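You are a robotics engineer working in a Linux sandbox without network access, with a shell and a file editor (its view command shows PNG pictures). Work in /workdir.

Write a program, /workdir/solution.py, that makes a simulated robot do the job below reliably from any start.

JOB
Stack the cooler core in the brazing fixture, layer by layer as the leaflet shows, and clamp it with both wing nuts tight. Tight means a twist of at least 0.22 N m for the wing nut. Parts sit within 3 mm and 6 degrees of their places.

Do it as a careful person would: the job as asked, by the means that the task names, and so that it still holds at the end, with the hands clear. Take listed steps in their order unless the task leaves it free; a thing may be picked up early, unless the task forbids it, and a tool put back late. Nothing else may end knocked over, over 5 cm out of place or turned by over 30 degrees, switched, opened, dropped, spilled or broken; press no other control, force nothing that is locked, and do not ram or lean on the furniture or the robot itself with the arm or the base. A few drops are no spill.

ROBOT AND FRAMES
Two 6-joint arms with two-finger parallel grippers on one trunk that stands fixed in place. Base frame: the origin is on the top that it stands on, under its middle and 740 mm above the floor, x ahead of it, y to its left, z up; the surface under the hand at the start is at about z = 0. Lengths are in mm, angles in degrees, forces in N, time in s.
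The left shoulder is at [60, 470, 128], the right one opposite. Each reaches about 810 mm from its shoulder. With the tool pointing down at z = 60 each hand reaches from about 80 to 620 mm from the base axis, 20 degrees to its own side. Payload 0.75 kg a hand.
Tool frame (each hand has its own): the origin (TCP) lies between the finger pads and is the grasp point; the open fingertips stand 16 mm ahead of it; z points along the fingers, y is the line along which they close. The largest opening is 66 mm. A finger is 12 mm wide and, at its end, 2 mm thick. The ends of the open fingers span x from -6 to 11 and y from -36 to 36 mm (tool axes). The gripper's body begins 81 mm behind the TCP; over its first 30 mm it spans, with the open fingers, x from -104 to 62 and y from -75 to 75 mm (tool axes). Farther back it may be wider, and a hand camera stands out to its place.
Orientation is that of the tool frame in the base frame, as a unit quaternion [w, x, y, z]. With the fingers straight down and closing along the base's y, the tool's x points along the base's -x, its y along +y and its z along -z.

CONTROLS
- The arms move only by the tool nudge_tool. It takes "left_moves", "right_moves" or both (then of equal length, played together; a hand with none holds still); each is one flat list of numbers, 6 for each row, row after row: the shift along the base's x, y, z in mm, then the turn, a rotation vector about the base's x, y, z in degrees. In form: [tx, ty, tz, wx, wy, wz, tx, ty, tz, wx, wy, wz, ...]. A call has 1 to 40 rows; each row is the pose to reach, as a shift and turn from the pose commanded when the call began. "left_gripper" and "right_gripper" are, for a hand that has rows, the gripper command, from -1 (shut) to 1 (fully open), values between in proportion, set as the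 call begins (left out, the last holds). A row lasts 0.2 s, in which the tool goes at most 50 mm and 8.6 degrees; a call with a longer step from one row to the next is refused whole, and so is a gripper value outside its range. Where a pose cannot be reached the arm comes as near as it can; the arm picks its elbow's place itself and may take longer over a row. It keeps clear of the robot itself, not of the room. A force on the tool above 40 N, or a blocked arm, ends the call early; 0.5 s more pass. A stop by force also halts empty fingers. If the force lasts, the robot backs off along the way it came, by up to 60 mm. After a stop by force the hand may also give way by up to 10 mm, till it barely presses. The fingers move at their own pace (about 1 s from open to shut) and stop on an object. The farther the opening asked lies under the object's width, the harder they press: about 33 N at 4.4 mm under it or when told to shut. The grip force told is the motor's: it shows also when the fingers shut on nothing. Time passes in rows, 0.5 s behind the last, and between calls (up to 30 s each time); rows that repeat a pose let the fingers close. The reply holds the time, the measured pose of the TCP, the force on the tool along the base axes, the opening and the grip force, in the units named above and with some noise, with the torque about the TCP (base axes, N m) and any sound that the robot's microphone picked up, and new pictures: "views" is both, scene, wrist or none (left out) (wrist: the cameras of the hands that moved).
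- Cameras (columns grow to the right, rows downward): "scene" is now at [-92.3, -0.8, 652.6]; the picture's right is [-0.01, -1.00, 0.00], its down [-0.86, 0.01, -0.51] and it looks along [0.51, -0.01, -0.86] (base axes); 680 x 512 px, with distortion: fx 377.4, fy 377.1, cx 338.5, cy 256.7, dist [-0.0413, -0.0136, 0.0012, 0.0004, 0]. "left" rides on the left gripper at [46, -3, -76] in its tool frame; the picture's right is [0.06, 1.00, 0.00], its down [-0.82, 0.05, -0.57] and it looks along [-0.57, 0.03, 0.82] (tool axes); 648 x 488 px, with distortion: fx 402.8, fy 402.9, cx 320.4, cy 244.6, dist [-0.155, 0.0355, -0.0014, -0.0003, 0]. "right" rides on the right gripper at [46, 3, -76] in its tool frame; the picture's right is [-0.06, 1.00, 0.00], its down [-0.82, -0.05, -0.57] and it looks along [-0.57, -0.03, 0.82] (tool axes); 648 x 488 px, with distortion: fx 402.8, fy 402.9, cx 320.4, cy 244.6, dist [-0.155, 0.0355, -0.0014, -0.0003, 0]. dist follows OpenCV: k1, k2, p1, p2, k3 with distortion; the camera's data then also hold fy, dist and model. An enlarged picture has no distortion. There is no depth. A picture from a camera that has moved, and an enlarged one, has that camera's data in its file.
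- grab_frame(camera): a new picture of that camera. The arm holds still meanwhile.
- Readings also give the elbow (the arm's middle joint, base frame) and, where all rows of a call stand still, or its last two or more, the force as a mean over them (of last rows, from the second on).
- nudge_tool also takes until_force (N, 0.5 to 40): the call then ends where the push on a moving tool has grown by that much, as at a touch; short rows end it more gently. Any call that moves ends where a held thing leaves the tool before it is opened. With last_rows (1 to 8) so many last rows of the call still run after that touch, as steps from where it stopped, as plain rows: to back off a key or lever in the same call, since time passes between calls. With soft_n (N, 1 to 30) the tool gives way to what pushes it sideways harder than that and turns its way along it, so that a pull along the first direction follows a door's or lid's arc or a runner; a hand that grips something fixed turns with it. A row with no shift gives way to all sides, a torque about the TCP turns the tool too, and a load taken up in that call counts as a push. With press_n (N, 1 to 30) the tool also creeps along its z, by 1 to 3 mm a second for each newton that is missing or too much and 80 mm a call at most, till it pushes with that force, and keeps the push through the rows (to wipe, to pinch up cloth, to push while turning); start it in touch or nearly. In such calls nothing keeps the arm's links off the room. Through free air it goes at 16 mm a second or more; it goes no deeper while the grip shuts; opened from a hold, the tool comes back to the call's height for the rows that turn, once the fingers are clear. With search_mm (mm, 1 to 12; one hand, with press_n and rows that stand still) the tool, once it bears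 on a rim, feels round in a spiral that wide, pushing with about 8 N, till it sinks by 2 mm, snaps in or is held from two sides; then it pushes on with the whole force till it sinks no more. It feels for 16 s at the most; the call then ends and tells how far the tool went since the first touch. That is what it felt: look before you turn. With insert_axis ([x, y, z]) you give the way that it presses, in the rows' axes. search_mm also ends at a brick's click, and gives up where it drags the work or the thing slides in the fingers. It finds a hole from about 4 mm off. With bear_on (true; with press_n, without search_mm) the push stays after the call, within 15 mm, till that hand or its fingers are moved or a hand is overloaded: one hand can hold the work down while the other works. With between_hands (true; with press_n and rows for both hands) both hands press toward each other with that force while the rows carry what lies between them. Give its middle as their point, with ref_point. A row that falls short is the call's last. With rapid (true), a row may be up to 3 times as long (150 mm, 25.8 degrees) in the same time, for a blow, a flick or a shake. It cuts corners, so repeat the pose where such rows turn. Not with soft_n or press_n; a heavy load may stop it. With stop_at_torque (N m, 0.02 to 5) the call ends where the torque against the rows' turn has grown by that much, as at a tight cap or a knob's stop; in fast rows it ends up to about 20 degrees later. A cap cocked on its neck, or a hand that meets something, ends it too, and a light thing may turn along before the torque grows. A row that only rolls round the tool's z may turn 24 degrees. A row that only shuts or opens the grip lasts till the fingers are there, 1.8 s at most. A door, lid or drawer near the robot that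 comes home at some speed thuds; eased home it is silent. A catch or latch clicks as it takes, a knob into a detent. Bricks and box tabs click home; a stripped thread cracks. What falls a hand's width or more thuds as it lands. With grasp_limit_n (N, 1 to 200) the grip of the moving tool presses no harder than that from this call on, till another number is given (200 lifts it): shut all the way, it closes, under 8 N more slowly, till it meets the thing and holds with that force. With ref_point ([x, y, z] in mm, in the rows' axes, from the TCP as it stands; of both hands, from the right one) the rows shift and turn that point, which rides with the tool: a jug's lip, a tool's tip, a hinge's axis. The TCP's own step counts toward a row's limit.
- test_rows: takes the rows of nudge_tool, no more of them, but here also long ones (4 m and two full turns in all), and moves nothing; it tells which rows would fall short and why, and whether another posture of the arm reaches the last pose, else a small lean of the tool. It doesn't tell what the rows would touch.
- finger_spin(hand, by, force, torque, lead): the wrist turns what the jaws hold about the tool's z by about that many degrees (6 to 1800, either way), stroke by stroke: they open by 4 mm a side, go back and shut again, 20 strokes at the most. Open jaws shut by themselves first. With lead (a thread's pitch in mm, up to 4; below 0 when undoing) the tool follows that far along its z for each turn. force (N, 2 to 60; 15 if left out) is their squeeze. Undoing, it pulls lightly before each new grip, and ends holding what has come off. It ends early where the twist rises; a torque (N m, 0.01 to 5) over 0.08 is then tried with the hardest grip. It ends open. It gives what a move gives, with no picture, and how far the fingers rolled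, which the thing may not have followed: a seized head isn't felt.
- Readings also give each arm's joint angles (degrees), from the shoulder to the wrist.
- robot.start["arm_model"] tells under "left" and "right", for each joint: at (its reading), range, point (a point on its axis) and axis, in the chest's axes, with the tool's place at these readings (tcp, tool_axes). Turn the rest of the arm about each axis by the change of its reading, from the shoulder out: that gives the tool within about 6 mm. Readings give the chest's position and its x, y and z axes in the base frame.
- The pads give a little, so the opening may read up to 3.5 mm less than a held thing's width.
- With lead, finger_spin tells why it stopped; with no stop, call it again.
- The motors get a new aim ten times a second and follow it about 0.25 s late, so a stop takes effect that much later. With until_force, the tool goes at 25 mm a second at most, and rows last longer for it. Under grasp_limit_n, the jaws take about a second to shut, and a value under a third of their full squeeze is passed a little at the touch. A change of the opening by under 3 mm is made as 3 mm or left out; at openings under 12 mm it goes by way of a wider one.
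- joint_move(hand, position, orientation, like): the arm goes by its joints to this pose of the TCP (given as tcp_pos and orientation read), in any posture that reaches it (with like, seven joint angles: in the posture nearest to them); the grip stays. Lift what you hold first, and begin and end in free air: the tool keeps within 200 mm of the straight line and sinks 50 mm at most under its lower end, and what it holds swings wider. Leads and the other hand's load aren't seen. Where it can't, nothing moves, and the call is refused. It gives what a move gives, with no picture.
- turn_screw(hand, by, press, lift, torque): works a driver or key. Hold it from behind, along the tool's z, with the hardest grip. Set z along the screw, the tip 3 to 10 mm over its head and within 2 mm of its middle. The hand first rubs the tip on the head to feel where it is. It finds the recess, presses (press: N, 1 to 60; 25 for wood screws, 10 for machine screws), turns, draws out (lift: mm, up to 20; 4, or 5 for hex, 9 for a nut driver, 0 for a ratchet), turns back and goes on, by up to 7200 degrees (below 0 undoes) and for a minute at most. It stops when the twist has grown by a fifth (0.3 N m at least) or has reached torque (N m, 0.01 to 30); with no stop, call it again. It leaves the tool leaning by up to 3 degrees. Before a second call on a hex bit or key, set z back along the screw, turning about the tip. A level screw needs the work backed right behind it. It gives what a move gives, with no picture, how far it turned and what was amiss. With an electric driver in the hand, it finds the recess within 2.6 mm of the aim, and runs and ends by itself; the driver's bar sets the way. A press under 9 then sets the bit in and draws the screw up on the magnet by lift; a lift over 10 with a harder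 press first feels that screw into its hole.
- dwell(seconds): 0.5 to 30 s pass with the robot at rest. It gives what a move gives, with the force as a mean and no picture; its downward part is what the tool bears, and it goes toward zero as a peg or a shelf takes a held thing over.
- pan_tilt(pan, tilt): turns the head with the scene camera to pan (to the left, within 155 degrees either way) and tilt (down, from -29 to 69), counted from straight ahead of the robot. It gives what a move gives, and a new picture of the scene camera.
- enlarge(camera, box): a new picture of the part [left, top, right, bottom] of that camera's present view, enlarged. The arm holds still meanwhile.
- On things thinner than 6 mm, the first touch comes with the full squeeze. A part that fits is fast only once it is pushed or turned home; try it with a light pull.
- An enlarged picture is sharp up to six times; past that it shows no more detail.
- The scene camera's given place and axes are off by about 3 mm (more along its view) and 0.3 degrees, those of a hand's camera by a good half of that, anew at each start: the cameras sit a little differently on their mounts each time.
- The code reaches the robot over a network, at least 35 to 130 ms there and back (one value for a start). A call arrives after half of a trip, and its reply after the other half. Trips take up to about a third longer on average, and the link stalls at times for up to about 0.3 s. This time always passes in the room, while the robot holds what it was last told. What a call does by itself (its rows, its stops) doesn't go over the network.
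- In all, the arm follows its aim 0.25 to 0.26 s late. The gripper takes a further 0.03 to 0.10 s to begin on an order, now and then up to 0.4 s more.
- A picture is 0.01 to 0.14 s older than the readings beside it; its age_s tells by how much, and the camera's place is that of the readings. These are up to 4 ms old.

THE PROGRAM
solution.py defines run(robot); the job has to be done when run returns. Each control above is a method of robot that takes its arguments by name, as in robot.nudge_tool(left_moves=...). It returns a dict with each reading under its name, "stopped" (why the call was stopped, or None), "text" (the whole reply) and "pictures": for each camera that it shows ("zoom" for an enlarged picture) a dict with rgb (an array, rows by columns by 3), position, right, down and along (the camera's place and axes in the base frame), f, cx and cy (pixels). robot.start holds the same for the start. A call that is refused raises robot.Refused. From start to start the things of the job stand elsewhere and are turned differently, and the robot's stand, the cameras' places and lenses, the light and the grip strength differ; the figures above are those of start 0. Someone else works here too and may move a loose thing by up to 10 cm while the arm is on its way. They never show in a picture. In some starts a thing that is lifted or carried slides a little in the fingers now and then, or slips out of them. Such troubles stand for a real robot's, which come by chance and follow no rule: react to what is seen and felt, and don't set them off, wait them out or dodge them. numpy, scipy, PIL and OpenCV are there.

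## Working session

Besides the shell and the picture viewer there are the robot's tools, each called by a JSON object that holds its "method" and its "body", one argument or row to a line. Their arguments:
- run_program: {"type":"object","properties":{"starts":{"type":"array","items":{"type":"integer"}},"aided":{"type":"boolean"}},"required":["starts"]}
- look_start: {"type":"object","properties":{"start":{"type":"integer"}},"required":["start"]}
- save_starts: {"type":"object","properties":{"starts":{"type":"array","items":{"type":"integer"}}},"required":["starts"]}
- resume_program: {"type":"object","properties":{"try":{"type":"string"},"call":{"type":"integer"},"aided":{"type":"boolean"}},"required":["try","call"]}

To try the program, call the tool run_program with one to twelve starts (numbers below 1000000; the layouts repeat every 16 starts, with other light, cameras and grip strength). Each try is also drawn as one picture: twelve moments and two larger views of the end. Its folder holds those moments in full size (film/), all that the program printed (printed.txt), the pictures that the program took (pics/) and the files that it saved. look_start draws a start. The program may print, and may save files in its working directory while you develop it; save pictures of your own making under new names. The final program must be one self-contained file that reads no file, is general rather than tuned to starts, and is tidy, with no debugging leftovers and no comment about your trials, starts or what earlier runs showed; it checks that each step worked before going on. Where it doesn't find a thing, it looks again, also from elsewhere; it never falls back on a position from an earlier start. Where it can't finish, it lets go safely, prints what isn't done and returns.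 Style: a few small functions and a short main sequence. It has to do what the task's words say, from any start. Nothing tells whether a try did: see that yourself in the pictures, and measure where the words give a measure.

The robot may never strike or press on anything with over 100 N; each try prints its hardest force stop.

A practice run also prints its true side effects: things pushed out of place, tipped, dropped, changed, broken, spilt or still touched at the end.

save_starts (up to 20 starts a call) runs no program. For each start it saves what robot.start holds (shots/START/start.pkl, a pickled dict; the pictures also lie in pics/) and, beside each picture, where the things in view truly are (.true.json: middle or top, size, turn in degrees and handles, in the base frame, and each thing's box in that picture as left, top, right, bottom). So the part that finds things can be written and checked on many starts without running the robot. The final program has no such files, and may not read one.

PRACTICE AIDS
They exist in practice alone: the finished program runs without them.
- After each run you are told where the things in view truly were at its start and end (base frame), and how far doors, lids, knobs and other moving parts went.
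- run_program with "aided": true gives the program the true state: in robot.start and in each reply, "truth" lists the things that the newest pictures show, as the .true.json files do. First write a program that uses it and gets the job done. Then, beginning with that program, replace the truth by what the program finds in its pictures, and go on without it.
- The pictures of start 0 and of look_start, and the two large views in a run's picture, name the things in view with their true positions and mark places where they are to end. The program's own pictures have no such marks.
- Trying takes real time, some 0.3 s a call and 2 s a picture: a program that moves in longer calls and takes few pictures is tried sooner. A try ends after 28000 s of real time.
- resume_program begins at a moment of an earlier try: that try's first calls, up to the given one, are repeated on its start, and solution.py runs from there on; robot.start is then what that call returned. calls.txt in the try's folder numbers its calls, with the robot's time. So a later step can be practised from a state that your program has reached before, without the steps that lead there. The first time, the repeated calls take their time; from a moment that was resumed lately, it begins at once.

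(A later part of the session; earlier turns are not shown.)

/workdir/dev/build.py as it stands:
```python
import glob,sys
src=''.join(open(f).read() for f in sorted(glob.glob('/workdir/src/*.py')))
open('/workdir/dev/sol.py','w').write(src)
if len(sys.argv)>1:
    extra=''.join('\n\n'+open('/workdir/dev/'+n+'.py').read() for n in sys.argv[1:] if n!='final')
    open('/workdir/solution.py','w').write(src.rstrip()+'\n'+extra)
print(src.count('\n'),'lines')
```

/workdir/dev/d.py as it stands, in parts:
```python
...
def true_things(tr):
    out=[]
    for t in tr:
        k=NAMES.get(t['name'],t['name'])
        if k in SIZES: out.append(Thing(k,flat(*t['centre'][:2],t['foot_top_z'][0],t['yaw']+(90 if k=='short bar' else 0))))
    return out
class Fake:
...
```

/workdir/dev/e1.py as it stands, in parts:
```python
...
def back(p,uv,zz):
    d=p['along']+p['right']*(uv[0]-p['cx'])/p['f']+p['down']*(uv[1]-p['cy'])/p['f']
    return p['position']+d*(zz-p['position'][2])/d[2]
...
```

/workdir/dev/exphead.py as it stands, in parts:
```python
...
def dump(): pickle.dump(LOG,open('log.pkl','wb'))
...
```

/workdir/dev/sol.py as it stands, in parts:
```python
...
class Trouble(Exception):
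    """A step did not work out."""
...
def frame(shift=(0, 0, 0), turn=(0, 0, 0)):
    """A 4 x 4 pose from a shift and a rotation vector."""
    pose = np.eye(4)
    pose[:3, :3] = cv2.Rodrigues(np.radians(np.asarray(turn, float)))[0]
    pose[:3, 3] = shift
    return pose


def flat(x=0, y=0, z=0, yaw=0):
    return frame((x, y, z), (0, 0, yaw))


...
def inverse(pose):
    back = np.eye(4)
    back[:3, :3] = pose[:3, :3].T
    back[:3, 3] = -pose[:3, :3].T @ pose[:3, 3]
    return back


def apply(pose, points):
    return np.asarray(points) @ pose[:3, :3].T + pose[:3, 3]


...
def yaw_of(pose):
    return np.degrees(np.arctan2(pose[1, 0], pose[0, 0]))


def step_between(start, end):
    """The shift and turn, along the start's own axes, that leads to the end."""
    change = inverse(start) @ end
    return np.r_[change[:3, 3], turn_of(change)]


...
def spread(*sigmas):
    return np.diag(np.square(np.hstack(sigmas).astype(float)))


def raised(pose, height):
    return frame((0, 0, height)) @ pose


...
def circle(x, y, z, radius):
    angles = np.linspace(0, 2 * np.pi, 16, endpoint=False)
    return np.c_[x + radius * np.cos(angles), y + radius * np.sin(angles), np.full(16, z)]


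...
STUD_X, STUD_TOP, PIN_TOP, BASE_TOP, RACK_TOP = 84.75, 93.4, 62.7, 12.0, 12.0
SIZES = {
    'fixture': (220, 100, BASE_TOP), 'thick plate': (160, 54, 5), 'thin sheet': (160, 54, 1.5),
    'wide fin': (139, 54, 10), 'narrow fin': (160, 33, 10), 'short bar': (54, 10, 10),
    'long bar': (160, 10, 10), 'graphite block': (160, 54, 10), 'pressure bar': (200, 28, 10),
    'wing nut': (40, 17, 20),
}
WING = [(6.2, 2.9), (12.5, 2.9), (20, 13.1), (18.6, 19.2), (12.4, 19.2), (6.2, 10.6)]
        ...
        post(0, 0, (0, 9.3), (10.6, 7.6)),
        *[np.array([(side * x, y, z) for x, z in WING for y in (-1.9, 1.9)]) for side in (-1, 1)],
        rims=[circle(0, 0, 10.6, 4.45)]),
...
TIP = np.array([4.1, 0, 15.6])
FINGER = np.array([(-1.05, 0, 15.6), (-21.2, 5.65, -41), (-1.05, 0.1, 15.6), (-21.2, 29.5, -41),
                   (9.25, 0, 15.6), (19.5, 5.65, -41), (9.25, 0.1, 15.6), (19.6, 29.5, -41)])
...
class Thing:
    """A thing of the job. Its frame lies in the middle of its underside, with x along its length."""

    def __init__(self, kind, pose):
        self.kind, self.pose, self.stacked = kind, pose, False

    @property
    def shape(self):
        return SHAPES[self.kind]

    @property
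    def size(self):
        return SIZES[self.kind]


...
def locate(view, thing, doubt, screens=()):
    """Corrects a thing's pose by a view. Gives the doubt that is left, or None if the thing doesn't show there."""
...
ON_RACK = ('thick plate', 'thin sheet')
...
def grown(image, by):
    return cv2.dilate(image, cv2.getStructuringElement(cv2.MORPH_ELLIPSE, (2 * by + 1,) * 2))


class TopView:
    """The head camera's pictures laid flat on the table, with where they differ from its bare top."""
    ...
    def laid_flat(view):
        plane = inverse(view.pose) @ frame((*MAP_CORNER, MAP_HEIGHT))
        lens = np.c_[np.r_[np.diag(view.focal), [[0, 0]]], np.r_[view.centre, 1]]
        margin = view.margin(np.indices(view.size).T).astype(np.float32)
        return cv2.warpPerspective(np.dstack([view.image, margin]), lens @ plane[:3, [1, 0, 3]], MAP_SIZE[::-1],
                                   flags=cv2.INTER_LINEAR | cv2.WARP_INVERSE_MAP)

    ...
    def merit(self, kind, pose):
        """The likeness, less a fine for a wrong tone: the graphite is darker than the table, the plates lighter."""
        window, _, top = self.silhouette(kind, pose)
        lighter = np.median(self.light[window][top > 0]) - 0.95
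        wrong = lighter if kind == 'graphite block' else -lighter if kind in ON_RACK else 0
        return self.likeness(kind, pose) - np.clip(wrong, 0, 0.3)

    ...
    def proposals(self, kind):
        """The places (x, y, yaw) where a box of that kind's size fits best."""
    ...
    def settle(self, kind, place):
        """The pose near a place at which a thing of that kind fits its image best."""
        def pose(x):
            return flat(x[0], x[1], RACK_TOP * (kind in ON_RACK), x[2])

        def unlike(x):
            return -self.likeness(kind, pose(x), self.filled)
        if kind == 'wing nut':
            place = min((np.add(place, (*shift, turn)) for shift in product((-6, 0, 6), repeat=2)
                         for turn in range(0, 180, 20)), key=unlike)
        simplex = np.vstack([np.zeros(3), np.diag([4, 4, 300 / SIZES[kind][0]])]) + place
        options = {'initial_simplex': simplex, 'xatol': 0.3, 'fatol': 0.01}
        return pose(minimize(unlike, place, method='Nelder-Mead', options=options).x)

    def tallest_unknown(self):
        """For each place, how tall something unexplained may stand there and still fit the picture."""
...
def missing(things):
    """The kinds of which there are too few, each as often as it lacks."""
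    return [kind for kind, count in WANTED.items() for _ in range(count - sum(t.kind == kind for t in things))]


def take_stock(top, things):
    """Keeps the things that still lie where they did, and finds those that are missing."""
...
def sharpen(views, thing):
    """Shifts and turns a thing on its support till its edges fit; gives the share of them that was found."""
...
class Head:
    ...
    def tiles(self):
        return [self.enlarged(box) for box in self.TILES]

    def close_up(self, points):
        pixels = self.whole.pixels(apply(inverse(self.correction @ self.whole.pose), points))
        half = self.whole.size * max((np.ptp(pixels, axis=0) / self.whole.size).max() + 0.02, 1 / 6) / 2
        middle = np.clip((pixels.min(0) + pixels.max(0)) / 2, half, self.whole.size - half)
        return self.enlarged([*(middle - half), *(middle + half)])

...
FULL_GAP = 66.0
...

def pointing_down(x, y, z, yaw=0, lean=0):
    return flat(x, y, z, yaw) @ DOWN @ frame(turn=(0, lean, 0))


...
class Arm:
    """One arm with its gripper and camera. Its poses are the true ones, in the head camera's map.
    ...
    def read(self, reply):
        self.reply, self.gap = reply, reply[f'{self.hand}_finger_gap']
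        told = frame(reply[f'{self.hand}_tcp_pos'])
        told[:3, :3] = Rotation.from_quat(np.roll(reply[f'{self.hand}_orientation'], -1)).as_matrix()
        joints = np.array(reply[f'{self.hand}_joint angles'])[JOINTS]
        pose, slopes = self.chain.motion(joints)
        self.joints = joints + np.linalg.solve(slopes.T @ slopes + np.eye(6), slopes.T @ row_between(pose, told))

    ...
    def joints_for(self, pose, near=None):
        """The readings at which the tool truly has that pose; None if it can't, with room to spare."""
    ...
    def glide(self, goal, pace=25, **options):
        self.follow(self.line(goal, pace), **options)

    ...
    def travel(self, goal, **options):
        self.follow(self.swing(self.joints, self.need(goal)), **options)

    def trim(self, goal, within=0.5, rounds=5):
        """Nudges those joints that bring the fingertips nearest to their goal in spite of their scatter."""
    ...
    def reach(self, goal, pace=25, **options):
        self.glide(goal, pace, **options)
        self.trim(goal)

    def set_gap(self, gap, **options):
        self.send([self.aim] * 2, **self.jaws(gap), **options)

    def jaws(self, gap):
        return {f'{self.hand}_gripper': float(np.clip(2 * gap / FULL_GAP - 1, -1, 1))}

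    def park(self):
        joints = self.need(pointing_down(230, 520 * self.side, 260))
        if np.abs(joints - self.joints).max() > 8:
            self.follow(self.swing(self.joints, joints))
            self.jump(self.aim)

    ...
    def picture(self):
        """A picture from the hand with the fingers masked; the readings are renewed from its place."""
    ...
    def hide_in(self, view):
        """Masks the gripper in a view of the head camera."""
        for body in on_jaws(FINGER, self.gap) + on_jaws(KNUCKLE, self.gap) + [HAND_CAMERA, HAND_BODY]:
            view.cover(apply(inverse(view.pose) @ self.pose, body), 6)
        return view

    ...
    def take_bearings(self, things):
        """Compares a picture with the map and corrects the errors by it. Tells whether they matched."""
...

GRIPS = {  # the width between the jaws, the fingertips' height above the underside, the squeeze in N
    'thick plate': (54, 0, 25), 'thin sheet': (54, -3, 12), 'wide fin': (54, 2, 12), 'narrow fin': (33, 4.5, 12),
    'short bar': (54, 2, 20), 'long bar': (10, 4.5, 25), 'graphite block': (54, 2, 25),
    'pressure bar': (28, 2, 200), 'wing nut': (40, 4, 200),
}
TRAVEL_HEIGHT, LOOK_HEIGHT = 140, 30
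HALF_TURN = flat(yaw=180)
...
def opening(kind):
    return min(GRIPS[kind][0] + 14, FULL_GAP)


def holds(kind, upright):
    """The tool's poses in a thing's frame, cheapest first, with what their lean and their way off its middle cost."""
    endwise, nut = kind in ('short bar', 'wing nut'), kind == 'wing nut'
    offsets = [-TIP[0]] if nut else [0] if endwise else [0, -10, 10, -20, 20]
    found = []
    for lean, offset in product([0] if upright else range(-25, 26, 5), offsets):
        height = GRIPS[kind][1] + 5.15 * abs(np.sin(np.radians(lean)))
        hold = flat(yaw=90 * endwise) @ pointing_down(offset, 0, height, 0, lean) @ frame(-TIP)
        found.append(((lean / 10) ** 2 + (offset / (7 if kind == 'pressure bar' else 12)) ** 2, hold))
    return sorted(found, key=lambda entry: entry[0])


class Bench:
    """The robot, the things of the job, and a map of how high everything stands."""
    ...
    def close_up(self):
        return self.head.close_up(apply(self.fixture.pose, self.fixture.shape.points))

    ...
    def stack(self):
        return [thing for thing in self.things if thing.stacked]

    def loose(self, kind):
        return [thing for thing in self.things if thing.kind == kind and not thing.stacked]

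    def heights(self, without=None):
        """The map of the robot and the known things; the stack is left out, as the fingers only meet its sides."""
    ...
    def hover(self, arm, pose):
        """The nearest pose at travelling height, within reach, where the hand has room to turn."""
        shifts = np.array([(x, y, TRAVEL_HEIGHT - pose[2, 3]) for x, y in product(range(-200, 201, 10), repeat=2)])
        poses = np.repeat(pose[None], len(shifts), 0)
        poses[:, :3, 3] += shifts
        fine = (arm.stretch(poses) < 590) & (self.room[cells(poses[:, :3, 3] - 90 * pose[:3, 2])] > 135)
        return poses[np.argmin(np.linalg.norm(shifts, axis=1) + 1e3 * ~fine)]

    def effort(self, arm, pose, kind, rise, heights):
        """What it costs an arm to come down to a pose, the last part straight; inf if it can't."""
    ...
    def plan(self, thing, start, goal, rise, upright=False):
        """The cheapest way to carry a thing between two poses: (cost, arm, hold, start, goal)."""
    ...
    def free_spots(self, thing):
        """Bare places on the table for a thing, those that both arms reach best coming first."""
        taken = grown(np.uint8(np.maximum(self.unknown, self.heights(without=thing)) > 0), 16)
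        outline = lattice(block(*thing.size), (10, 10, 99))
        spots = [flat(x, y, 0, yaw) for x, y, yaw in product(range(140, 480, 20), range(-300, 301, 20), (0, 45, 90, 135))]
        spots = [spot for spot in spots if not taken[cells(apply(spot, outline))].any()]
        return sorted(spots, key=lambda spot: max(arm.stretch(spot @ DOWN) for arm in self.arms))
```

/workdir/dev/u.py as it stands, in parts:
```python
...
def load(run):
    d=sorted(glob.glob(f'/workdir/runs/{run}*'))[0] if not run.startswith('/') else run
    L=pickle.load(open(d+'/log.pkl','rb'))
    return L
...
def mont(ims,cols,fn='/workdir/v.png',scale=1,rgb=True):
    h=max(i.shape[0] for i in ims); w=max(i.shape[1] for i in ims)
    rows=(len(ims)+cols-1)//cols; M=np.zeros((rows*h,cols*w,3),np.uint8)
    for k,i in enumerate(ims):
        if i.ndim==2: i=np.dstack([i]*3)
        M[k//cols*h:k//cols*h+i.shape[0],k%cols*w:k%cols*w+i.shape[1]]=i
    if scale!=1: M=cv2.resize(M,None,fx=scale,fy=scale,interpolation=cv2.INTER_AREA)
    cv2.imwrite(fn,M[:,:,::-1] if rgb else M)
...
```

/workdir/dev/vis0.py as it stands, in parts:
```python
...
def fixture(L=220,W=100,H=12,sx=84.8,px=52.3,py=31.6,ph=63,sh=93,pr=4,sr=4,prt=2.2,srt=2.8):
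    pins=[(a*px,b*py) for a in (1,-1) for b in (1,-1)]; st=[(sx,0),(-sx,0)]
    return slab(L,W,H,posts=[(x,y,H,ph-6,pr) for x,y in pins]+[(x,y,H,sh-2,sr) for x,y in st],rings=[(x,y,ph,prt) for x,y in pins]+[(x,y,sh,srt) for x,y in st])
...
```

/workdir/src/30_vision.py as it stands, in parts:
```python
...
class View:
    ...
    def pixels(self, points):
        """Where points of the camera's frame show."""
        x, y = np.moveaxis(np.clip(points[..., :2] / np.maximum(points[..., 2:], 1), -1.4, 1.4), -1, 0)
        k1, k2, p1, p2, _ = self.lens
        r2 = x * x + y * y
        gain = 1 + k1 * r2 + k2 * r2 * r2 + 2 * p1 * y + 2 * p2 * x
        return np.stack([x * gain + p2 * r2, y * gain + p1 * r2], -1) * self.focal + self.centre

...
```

```bash
cd /workdir; cat > dev/ed.py <<'E'
def sub(fn,a,b):
    import glob
    fn=glob.glob('/workdir/src/%s*.py'%fn)[0] if not fn.endswith('.py') else fn
    s=open(fn).read(); assert s.count(a)==1,(fn,a,s.count(a)); open(fn,'w').write(s.replace(a,b))
E
cd dev; python3 - <<'E'
from ed import sub
sub('20',"'short bar': (54, 10, 10)","'short bar': (10, 54, 10)")
sub('20',"'wing nut': (40, 17, 20)","'wing nut': (17, 40, 20)")
sub('20',"[(side * x, y, z) for x, z in WING for y in (-1.9, 1.9)]","[(x, side * y, z) for y, z in WING for x in (-1.9, 1.9)]")
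sub('20',"with x along its length.","and the jaws close along its y.")
sub('40',"300 / SIZES[kind][0]","300 / max(SIZES[kind])")
sub('/workdir/dev/d.py',"t['yaw']+(90 if k=='short bar' else 0)","t['yaw']+(90 if k=='wing nut' else 0)")
sub('60','''GRIPS = {  # the width between the jaws, the fingertips' height above the underside, the squeeze in N
    'thick plate': (54, 0, 25), 'thin sheet': (54, -3, 12), 'wide fin': (54, 2, 12), 'narrow fin': (33, 4.5, 12),
    'short bar': (54, 2, 20), 'long bar': (10, 4.5, 25), 'graphite block': (54, 2, 25),
    'pressure bar': (28, 2, 200), 'wing nut': (40, 4, 200),
}''','''GRIPS = {  # the fingertips' height above the underside, and the squeeze in N
    'thick plate': (0, 25), 'thin sheet': (-3, 12), 'wide fin': (2, 12), 'narrow fin': (4.5, 12), 'short bar': (2, 20),
    'long bar': (4.5, 25), 'graphite block': (2, 25), 'pressure bar': (2, 200), 'wing nut': (4, 200),
}''')
sub('60',"min(GRIPS[kind][0] + 14, FULL_GAP)","min(SIZES[kind][1] + 14, FULL_GAP)")
sub('60','''    endwise, nut = kind in ('short bar', 'wing nut'), kind == 'wing nut'
    offsets = [-TIP[0]] if nut else [0] if endwise else [0, -10, 10, -20, 20]
''','''    offsets = {'wing nut': [-TIP[0]], 'short bar': [0]}.get(kind, [0, -10, 10, -20, 20])
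''')
sub('60',"GRIPS[kind][1] + 5.15","GRIPS[kind][0] + 5.15")
sub('60',"flat(yaw=90 * endwise) @ pointing_down","pointing_down")
E
cat > /workdir/src/70_handling.py <<'E'


# ---------------------------------------------------------------- taking, carrying and leaving things

def approach(bench, arm, pose):
    """Brings a hand to travelling height near a pose, with the other arm out of the way."""
    for other in bench.arms:
        if other is not arm:
            other.park()
    arm.travel(bench.hover(arm, pose))


def lower(arm, goal, pace=8, **options):
    """Goes down to a pose, and makes sure that nothing held the hand back."""
    arm.glide(goal, pace, **options)
    if arm.pose[2, 3] - goal[2, 3] > 4.5:
        raise Trouble(f'the {arm.hand} hand met something {arm.pose[2, 3] - goal[2, 3]:.0f} mm too early')


def rise(bench, arm, height):
    """Goes straight up as far as the arm reaches, to that height at most, and then to travelling height."""
    for lift in np.arange(height - arm.pose[2, 3], 3, -5):
        if arm.joints_for(raised(arm.pose, lift), arm.joints) is not None:
            arm.glide(raised(arm.pose, lift), 15)
            break
    arm.glide(bench.hover(arm, arm.pose))


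def take(bench, arm, thing, hold):
    """Looks at a thing from close by, grips it and lifts it."""
    approach(bench, arm, raised(thing.pose @ hold, LOOK_HEIGHT))
    arm.take_bearings(bench.things)
    seen, others = Thing(thing.kind, thing.pose), [other for other in bench.things if other is not thing]
    for _ in range(3):
        aimed = seen.pose
        lower(arm, raised(aimed @ hold, LOOK_HEIGHT), 25, **arm.jaws(FULL_GAP))
        if locate(arm.picture(), seen, spread(4, 4, 1, 0.3, 0.3, 3), others) is None:
            raise Trouble(f'the {thing.kind} is not where it was')
        if np.abs(step_between(aimed, seen.pose)).max() < 3:
            break
    goal = seen.pose @ hold
    arm.glide(raised(goal, 18), **arm.jaws(opening(thing.kind)))
    lower(arm, goal)
    arm.trim(goal, rounds=3)
    arm.set_gap(0, grasp_limit_n=GRIPS[thing.kind][1])
    if not -6 < arm.gap - thing.size[1] < 2:
        raise Trouble(f'the jaws closed to {arm.gap:.0f} mm on the {thing.kind}')
    x, y, z, *_, yaw = step_between(seen.pose, arm.pose @ inverse(hold))
    arm.held, arm.grip = thing, inverse(arm.pose) @ seen.pose @ flat(0, y, 0, yaw)
    rise(bench, arm, goal[2, 3] + LOOK_HEIGHT)


def check_grip(arm, close_up=None):
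    """Measures where the held thing is, by the hand's camera and, for more precision, in a view from the head."""
    thing, view = arm.held, arm.picture()
    thing.pose = arm.pose @ arm.grip
    doubt = locate(view, thing, spread(2, 1 + 1.5 * (thing.kind == 'narrow fin'), 1.5, 0.7, 2, 0.7))
    if doubt is None:
        raise Trouble(f'the {thing.kind} does not show between the fingers')
    aside = step_between(arm.pose @ arm.grip, thing.pose)[1] * (thing.kind == 'narrow fin')
    if close_up:
        locate(arm.hide_in(close_up), thing, doubt + spread([0.7] * 3, [0.15] * 3))
    arm.grip = inverse(arm.pose) @ thing.pose @ flat(y=-aside)


def let_go(bench, arm, height):
    """Opens the fingers a little and draws the hand away upward."""
    arm.held.pose = arm.pose @ arm.grip
    arm.set_gap(arm.held.size[1] + 8)
    arm.held = None
    rise(bench, arm, height)


def set_down(bench, arm, spot):
    """Leaves the held thing on the table or the rack."""
    thing, goal = arm.held, spot @ inverse(arm.grip)
    approach(bench, arm, raised(goal, LOOK_HEIGHT))
    lower(arm, raised(goal, LOOK_HEIGHT), 25)
    lower(arm, raised(goal, 3))
    arm.glide(goal, free=False)
    let_go(bench, arm, goal[2, 3] + LOOK_HEIGHT)
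    thing.pose = flat(*thing.pose[:2, 3], spot[2, 3], yaw_of(thing.pose))


def fetch(bench, kind, goal, clearance, upright=False):
    """Takes the handiest thing of a kind in a grip that suits the goal, by way of a free spot if no arm reaches both.

    Gives the arm, and the goal turned the way round that suits it.
    """
    if not bench.loose(kind):
        raise Trouble(f'no {kind} is to be seen')
    plans = [(*bench.plan(thing, thing.pose, goal, clearance, upright), thing, False) for thing in bench.loose(kind)]
    if min(plan[0] for plan in plans) > 5 and kind != 'thin sheet':
        for thing in bench.loose(kind):
            for spot in bench.free_spots(thing)[:8]:
                cost, *rest = bench.plan(thing, thing.pose, spot, LOOK_HEIGHT)
                plans.append((cost + 4 + bench.plan(thing, spot, goal, clearance, upright)[0], *rest, thing, True))
    cost, arm, hold, start, end, thing, relay = min(plans, key=lambda plan: plan[0])
    if cost == np.inf:
        raise Trouble(f'no arm can bring the {kind} to its place')
    thing.pose = thing.home = start
    take(bench, arm, thing, hold)
    if not relay:
        return arm, end
    set_down(bench, arm, end)
    return fetch(bench, kind, goal, clearance, upright)


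# ---------------------------------------------------------------- the stack

def plain(kind):
    return [(kind, [(0, 0, 3), (0, 0, 0)])]


def fin_layer(fin, bar, axis, place):
    """One bar, the fin slid up to it, and the other bar let down along the studs or pins into the room that is left."""
    def way(*points):
        return [(*np.multiply(axis, along), height) for along, height in points]
    return [(bar, way((place - 0.5, 3), (place - 0.5, 0))),
            (fin, way((-5.6, 2), (3, 1))),
            (bar, way((1.2 - place, 14), (-1.5 - place, 13), (-1.5 - place, 0)))]


WIDE, NARROW = fin_layer('wide fin', 'short bar', (1, 0), 75), fin_layer('narrow fin', 'long bar', (0, 1), 22)
LAYERS = [plain('thick plate'), WIDE, plain('thin sheet'), NARROW, plain('thin sheet'), WIDE, plain('thick plate'),
          plain('graphite block'), plain('pressure bar')]


def line_up(bench, arm, pose):
    """Brings the held thing to a pose just over the studs, and makes sure by the cameras that it is there."""
    approach(bench, arm, pose @ inverse(arm.grip))
    check_grip(arm)
    arm.reach(pose @ inverse(arm.grip))
    for _ in range(3):
        check_grip(arm, bench.close_up())
        error = step_between(pose, arm.pose @ arm.grip)
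        arm.trim(pose @ inverse(arm.grip))
        if np.abs(error[[0, 1, 5]] * (1, 1, 1.5)).max() < 1.2:
            return
    raise Trouble(f'the {arm.held.kind} does not come to rest over its place')


def stack_part(bench, kind, way, level, crowded):
    """Brings a part and lowers it, along points of the fixture's frame, onto the layer whose top is at that level."""
    x, y, _ = way[0]
    planned = bench.fixture.pose @ flat(x, y, level + 4)
    arm, entry = fetch(bench, kind, planned, STUD_TOP + 1 - level)
    thing, turn = arm.held, inverse(planned) @ entry
    line_up(bench, arm, raised(entry, STUD_TOP + 1 - level))
    tips = apply(inverse(arm.grip), FINGER[[0, 4]])[:, 2].min()
    lowest = max(0, 0.7 + 10 * crowded - tips)
    poses = [bench.fixture.pose @ flat(x, y, level + max(z, lowest)) @ turn @ inverse(arm.grip) for x, y, z in way]
    lower(arm, poses[0])
    arm.trim(poses[0], rounds=3)
    for pose in poses[1:]:
        lower(arm, pose, 3, free=False)
    let_go(bench, arm, STUD_TOP + 25)
    x, y, _ = way[-1]
    thing.pose, thing.stacked = bench.fixture.pose @ flat(x, y, level), True
    locate(arm.hide_in(bench.close_up()), thing, spread(2, 2, 1, 1, 1, 1.5), bench.stack() + [bench.fixture])


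def stack_core(bench):
    """Stacks the layers in their order, and gives the level of the top."""
    if bench.fixture.pose[0, 1] < 0:
        bench.fixture.pose = bench.fixture.pose @ HALF_TURN
    level = BASE_TOP
    for layer in LAYERS:
        for count, (kind, way) in enumerate(layer):
            stack_part(bench, kind, way, level, crowded=layer is NARROW and count > 0)
        level += SIZES[kind][2]
    return level
E
python3 build.py
cat > t9.py <<'E'
from d import *
import sol,os
def bench_of(i):
    L=load('00%d_start%d'%(4 if i<8 else 5,i)); b=Bench.__new__(Bench); b.arms=[Arm(Fake(L),h) for h in('left','right')]
    fn='/workdir/dev/cache%d.pkl'%i
    if not os.path.exists(fn):
        V,tr=tiles(i); top=TopView(V); th=take_stock(top,[]); pickle.dump(([(t.kind,t.pose) for t in th],top.tallest_unknown().astype(np.uint8)),open(fn,'wb'))
    th,u=pickle.load(open(fn,'rb')); b.things=[Thing(*t) for t in th]; b.unknown=grown(u.astype(np.float32),2)
    pl=sorted([t for t in b.things if t.kind in ON_RACK],key=lambda t:t.pose[0,3])
    for t,k in zip(pl,(0,1,1,0)): t.kind=ON_RACK[k]
    b.room=cv2.distanceTransform((np.maximum(b.unknown,b.heights())<100).astype(np.uint8),cv2.DIST_L2,5)
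    b.fixture=[t for t in b.things if t.kind=='fixture'][0]
    return b
if __name__=='__main__':
  for i in map(int,sys.argv[1:]):
    b=bench_of(i); out=[]; t0=time.time()
    def take(bench,arm,thing,hold):
        arm.held=thing; h=hold@frame(TIP); lean=np.degrees(np.arcsin(hold[0,2]))
        e=b.effort(arm,thing.pose@hold,thing.kind,30,b.heights(thing))
        out.append('%s%s:%s%s%s'%(thing.kind[0],thing.kind.split()[-1][0],arm.hand[0].upper(),'' if abs(lean)+abs(h[0,3])<.1 or thing.kind=='wing nut' and abs(lean)<.1 else '(%.0f°,%.0f)'%(lean,h[0,3]),'' if e<1.5 else '[%.1f@%d,%d]'%(e,*thing.pose[:2,3]))); arm.hold=hold
    def set_down(bench,arm,spot): arm.held.pose=spot; out.append('->%d,%d'%tuple(spot[:2,3]))
    sol.take=take; sol.set_down=set_down
    if b.fixture.pose[0,1]<0: b.fixture.pose=b.fixture.pose@HALF_TURN
    level=12
    steps=[]
    for layer in LAYERS:
        for kind,way in layer: steps.append((kind,way[0],level))
        level+=SIZES[kind][2]
    steps+=[('wing nut',(s*STUD_X,0,0),level) for s in(1,-1)]
    for kind,(x,y,_),level in steps:
        try:
            arm,end=fetch(b,kind,b.fixture.pose@flat(x,y,level+4),STUD_TOP+1-level,kind=='wing nut'); arm.held.stacked=True
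            e=b.effort(arm,end@arm.hold,kind,STUD_TOP+1-level,b.heights(arm.held))
            if e>1.5: out[-1]+='{%.1f}'%e
        except Trouble as t: out.append('!!'+str(t))
    print(i,b.fixture.pose[:2,3].round(),missing(b.things),'%.0fs'%(time.time()-t0),' '.join(out),flush=True)
E
(OMP_NUM_THREADS=1 timeout 550 python3 t9.py 0 1 2 3 4 5 6 7 > o0.txt 2>&1 & OMP_NUM_THREADS=1 timeout 550 python3 t9.py 8 9 10 11 12 13 14 15 > o1.txt 2>&1; wait); cat o0.txt o1.txt
```

```text
1219 lines
0 [259.  70.] [] 4s tp:R(-5°,0) sb:R wf:L sb:L ts:R(-5°,0) lb:L nf:L lb:L ts:R(-5°,0) sb:L(-10°,0) wf:L sb:R(10°,0)[55.1@569,-139] ->140,0 sb:L tp:R(-5°,0) gb:L pb:L(-10°,0) wn:R wn:R(-5°,-4) ->140,0 wn:L
1 [212.  19.] [] 3s tp:R sb:R wf:L sb:R(5°,0) ts:R lb:L nf:L lb:L ts:R sb:R wf:L sb:R(-5°,0) tp:R gb:L pb:L(-5°,0)[4.4@511,89] wn:R wn:R(-15°,-4) ->300,0 wn:L
2 [261. -30.] [] 17s tp:R sb:R wf:L sb:L ts:R lb:L nf:L lb:L(-20°,10) ts:R sb:L(20°,0)[5.4@555,56] wf:L sb:R(-25°,0)[579.0@80,-345] ->180,20 sb:L tp:R gb:R(-5°,0) pb:L wn:R wn:R[5.0@350,-496]
3 [261.  69.] [] 9s tp:R(-5°,0) sb:R wf:L sb:L(-5°,0) ts:R(-5°,0) lb:L nf:L lb:L ts:R(-5°,0) sb:R wf:L sb:R ->140,0 sb:L tp:R(-5°,0) gb:L(5°,0)[8.5@558,159] pb:L(-5°,0) wn:R wn:R ->140,0 wn:L
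4 [259.  69.] [] 3s tp:R(-5°,0) sb:R wf:L sb:L ts:R(-5°,0) lb:L nf:L lb:L ts:R(-5°,0) sb:R wf:L sb:L(-10°,0) tp:R(-5°,0) gb:L pb:L(-10°,0) wn:R wn:R ->140,0 wn:L
5 [255. -34.] ['wing nut'] 6s tp:R sb:R wf:L sb:L ts:R lb:L nf:L lb:L ts:R sb:R wf:L sb:R(-25°,0)[391.0@75,-344] ->160,0 sb:L tp:R(-5°,0)[4.7@556,-287] gb:R pb:R(-5°,0) wn:R !!no wing nut is to be seen
numpy/_core/fromnumeric.py:3860: RuntimeWarning: Mean of empty slice.
  return _methods._mean(a, axis=axis, dtype=dtype,
numpy/_core/_methods.py:144: RuntimeWarning: invalid value encountered in divide
  ret = ret.dtype.type(ret / rcount)
6 [260.  77.] [] 17s tp:R(-5°,0) sb:L wf:L sb:L ts:R(-5°,0) lb:L nf:L lb:L ts:R(-5°,0) sb:L(-5°,0) wf:L(15°,-10)[5.0@203,429] sb:L(-20°,0)[1.8@525,42] tp:R(-5°,0) gb:L pb:L(-15°,0)[20.0@607,208] wn:R wn:R(-15°,-4) ->140,0 wn:L
7 [251.  70.] [] 3s tp:R(-5°,0) sb:R wf:L sb:L ts:R(-5°,0) lb:L nf:L lb:L ts:R(-5°,0) sb:R wf:L sb:L(-5°,0) tp:R(-5°,0) gb:L pb:L wn:R wn:R ->140,0 wn:L
numpy/_core/fromnumeric.py:3860: RuntimeWarning: Mean of empty slice.
  return _methods._mean(a, axis=axis, dtype=dtype,
numpy/_core/_methods.py:144: RuntimeWarning: invalid value encountered in divide
  ret = ret.dtype.type(ret / rcount)
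8 [677. 694.] [] 397s !!no arm can bring the thick plate to its place !!no arm can bring the short bar to its place !!no arm can bring the wide fin to its place !!no arm can bring the short bar to its place !!no arm can bring the thin sheet to its place !!no arm can bring the long bar to its place !!no arm can bring the narrow fin to its place !!no arm can bring the long bar to its place !!no arm can bring the thin sheet to its place !!no arm can bring the short bar to its place !!no arm can bring the wide fin to its place !!no arm can bring the short bar to its place !!no arm can bring the thick plate to its place !!no arm can bring the graphite block to its place !!no arm can bring the pressure bar to its place !!no arm can bring the wing nut to its place !!no arm can bring the wing nut to its place
9 [259.  72.] [] 5s tp:R(-5°,0) sb:R wf:L sb:L ts:R(-5°,0) lb:L nf:L lb:L ts:R(-5°,0) sb:R wf:L sb:R ->140,0 sb:L tp:R(-5°,0) gb:L !!no arm can bring the pressure bar to its place wn:R wn:R ->140,0 wn:L
10 [263.  69.] [] 4s tp:R(-5°,0) sb:R wf:L sb:L ts:R(-5°,0) lb:L nf:L lb:L ts:R(-5°,0) sb:L wf:L sb:R(-5°,0) ->140,0 sb:L tp:R(-5°,0) gb:L !!no arm can bring the pressure bar to its place wn:R wn:R ->140,0 wn:L
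11 [206.  22.] [] 9s tp:R sb:L wf:L sb:L ts:R lb:L nf:L lb:L(-5°,0)[6.3@533,134] ts:R sb:R wf:L sb:R(-5°,0) tp:R gb:L pb:L wn:R wn:R(-5°,-4) ->300,0 wn:L
12 [257.  70.] [] 4s tp:R(-5°,0) sb:L wf:L sb:L ts:R(-5°,0) lb:L nf:L lb:L ts:R(-5°,0) sb:R wf:L sb:L(-15°,0) tp:R(-5°,0) gb:L(-5°,0) !!no arm can bring the pressure bar to its place wn:R wn:R ->140,0 wn:L
13 [261.  70.] [] 4s tp:R(-5°,0) sb:L wf:L sb:L ts:R(-5°,0) lb:L nf:L lb:R(10°,-10) ts:R(-5°,0) sb:R wf:L(-15°,10) sb:R(-5°,0) ->140,0 sb:L tp:R(-5°,0) gb:L pb:L wn:R wn:R ->140,0 wn:L
14 [258.  69.] [] 3s tp:R(-5°,0) sb:R wf:L sb:L ts:R(-5°,0) lb:L nf:L lb:L(-20°,10) ts:R(-5°,0) sb:R wf:L sb:L tp:R(-5°,0) gb:L pb:L(-5°,0) wn:R wn:R(-10°,-4) ->140,0 wn:L
15 [257.  71.] [] 8s tp:R(-5°,0) sb:R wf:L sb:R ->140,0 sb:L ts:R(-5°,0) lb:L nf:L lb:L(-15°,10) ts:R(-5°,0) sb:R wf:L sb:R(-15°,0) ->140,0 sb:L tp:R(-5°,0) gb:L pb:L(-25°,20)[17.7@583,100] wn:R wn:R ->140,0 wn:L
```

```bash
cd /workdir/dev; python3 - <<'E'
from d import *
ims=[]
for i in (9,10,12,2,5,8):
    V,tr=tiles(i); 
    layers=np.array([TopView.laid_flat(v) for v in V]); best=np.take_along_axis(layers,layers[...,3:].argmax(0)[None],0)[0][...,:3]
    im=np.clip(255*(best/255)**.7,0,255).astype(np.uint8).copy()
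    for y in (470,-470): cv2.circle(im,(y+600,140),600,(255,0,0),1)
    ims.append(im[::-1,::-1][:720])
    print(i,[(t['name'],t['centre'][:2],t['yaw']) for t in tr if t['name']=='pressure bar' or (t['name']=='short bar' and t['centre'][0]<100)])
mont(ims,2,scale=.7)
E
```

```text
9 [('pressure bar', [540.0, 60.0], 72.0)]
10 [('pressure bar', [573.0, 118.0], -107.0)]
12 [('pressure bar', [586.0, -17.0], 102.0)]
2 [('short bar', [78.0, -349.0], -14.0), ('pressure bar', [111.0, -77.0], 91.0)]
5 [('short bar', [79.0, -344.0], -161.0), ('pressure bar', [507.0, -60.0], -97.0)]
8 [('pressure bar', [549.0, -18.0], -122.0)]
```

View /workdir/v.png

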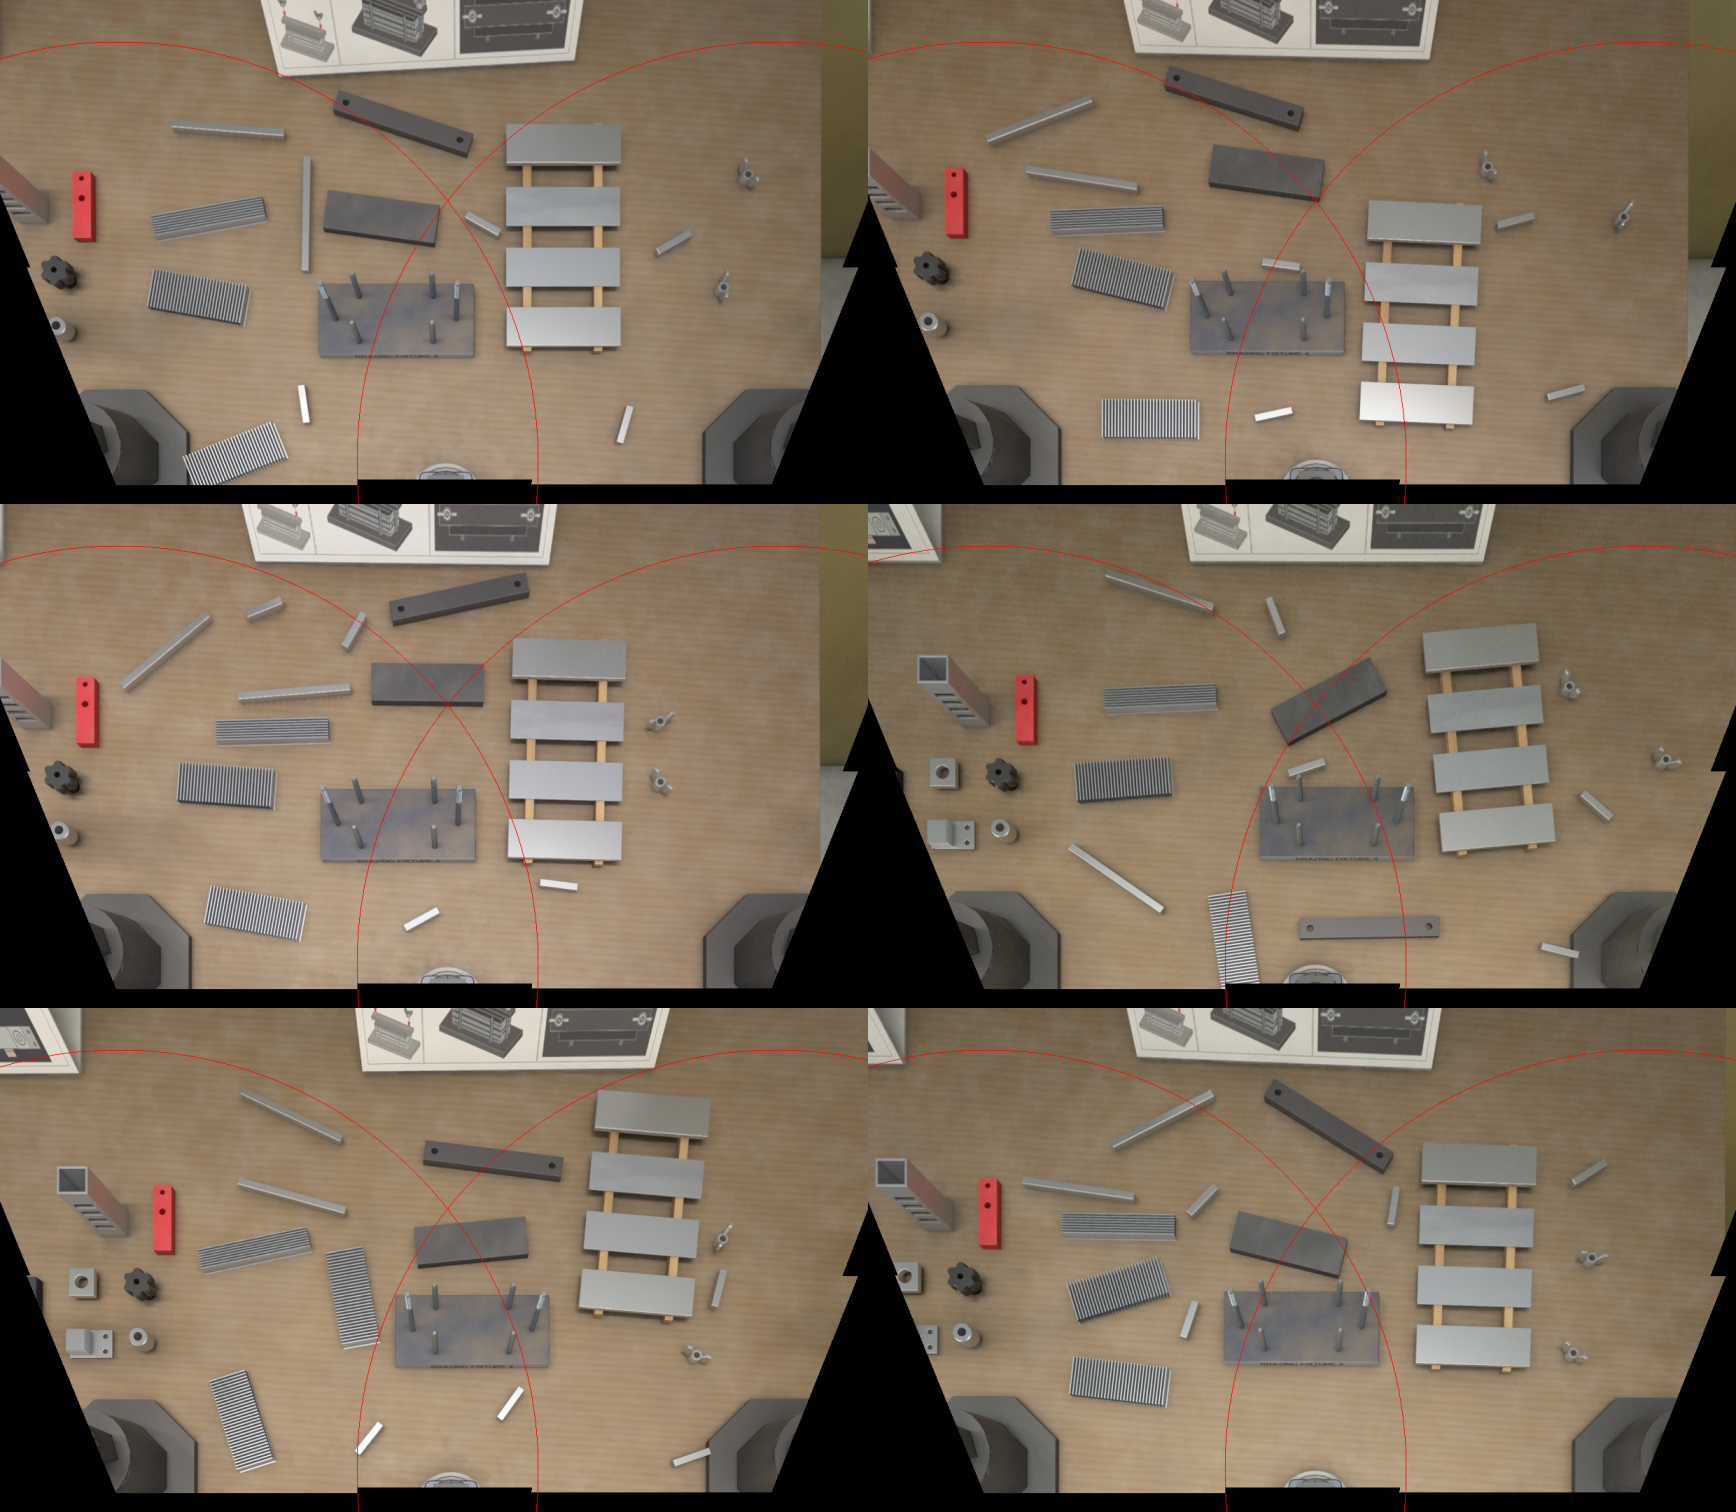

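```bash
cd /workdir/dev; python3 - <<'E'
from d import *
ims=[]
for i in (2,9):
    V,tr=tiles(i); v=V[5 if i==2 else 3]
    im=np.clip(255*(v.image/255)**.6,0,255).astype(np.uint8).copy(); s=-1 if i==2 else 1
    for z,r,c in [(0,102,(255,0,0)),(20,102,(0,255,0)),(72,70,(0,0,255))]:
        P=v.pixels(apply(inverse(v.pose),circle(60,470*s,z,r)))
        for p in P: cv2.circle(im,tuple(p.round().astype(int)),2,c,-1)
    ims.append(im)
mont(ims,2)
V,tr=tiles(8); top=TopView(V)
for p in top.proposals('fixture'):
    q=top.settle('fixture',p); print(np.round(p),q[:2,3],top.merit('fixture',q))
V,tr=tiles(5); top=TopView(V); th=take_stock(top,[]); print(missing(th))
for p in top.proposals('wing nut')[:6]:
    q=top.settle('wing nut',p); t=Thing('wing nut',q); print(np.round(p),q[:2,3],top.merit('wing nut',q),sharpen(V,t),top.merit('wing nut',t.pose))
E
```

```text
[260.  20.  90.] [258.91  19.75] 0.95818644986236
[260.  76.  90.] [258.29  74.04] 0.46969190276657413
[315.  75. 175.] [318.48  73.33] 0.3522804693222689
[ 322. -195.    0.] [ 320.1  -196.48] 0.44797434582647677
[ 320. -259.    0.] [ 318.54 -255.45] 0.4387083276572605
[403.  67.  80.] [408.62  62.56] 0.3044281390330563
[390.  22.  85.] [401.4   28.51] 0.21363288499816546
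[ 498. -241.   90.] [ 513.75 -243.93] 0.1976661824982921
[311. -32.  10.] [317.68 -39.68] 0.3366356749625645
[ 228. -213.   90.] [ 210.73 -208.85] 0.0946355725989482
[686. 685.  75.] [677.22 693.92] 1.0
[312. 274.  85.] [312.72 280.79] 0.1544422067641761
[434. 308.  90.] [437.66 305.78] 0.27422066925665883
[ 228. -253.   90.] [ 209.01 -253.8 ] 0.2876518865957042
['wing nut']
[238. 530. 100.] [235.44 531.1 ] 0.4724863069698641 0.32138062 0.4739732096484478
[236. 485.  90.] [228.03 488.05] 0.5469991031020554 0.38791406 0.5381430332676275
[313. 517.   0.] [311.66 512.95] 0.7073395010136353 0.41862056 0.7001104599192315
[480. 532.   0.] [480.11 527.39] 0.4794657014822644 0.53454566 0.4751568504474768
[324. 437. 125.] [315.97 428.69] 0.6364134481115282 0.4565415 0.6248587820377405
[399. 473.   0.] [394.09 470.56] 0.5306194959873045 0.3495121 0.5133037265437217
```

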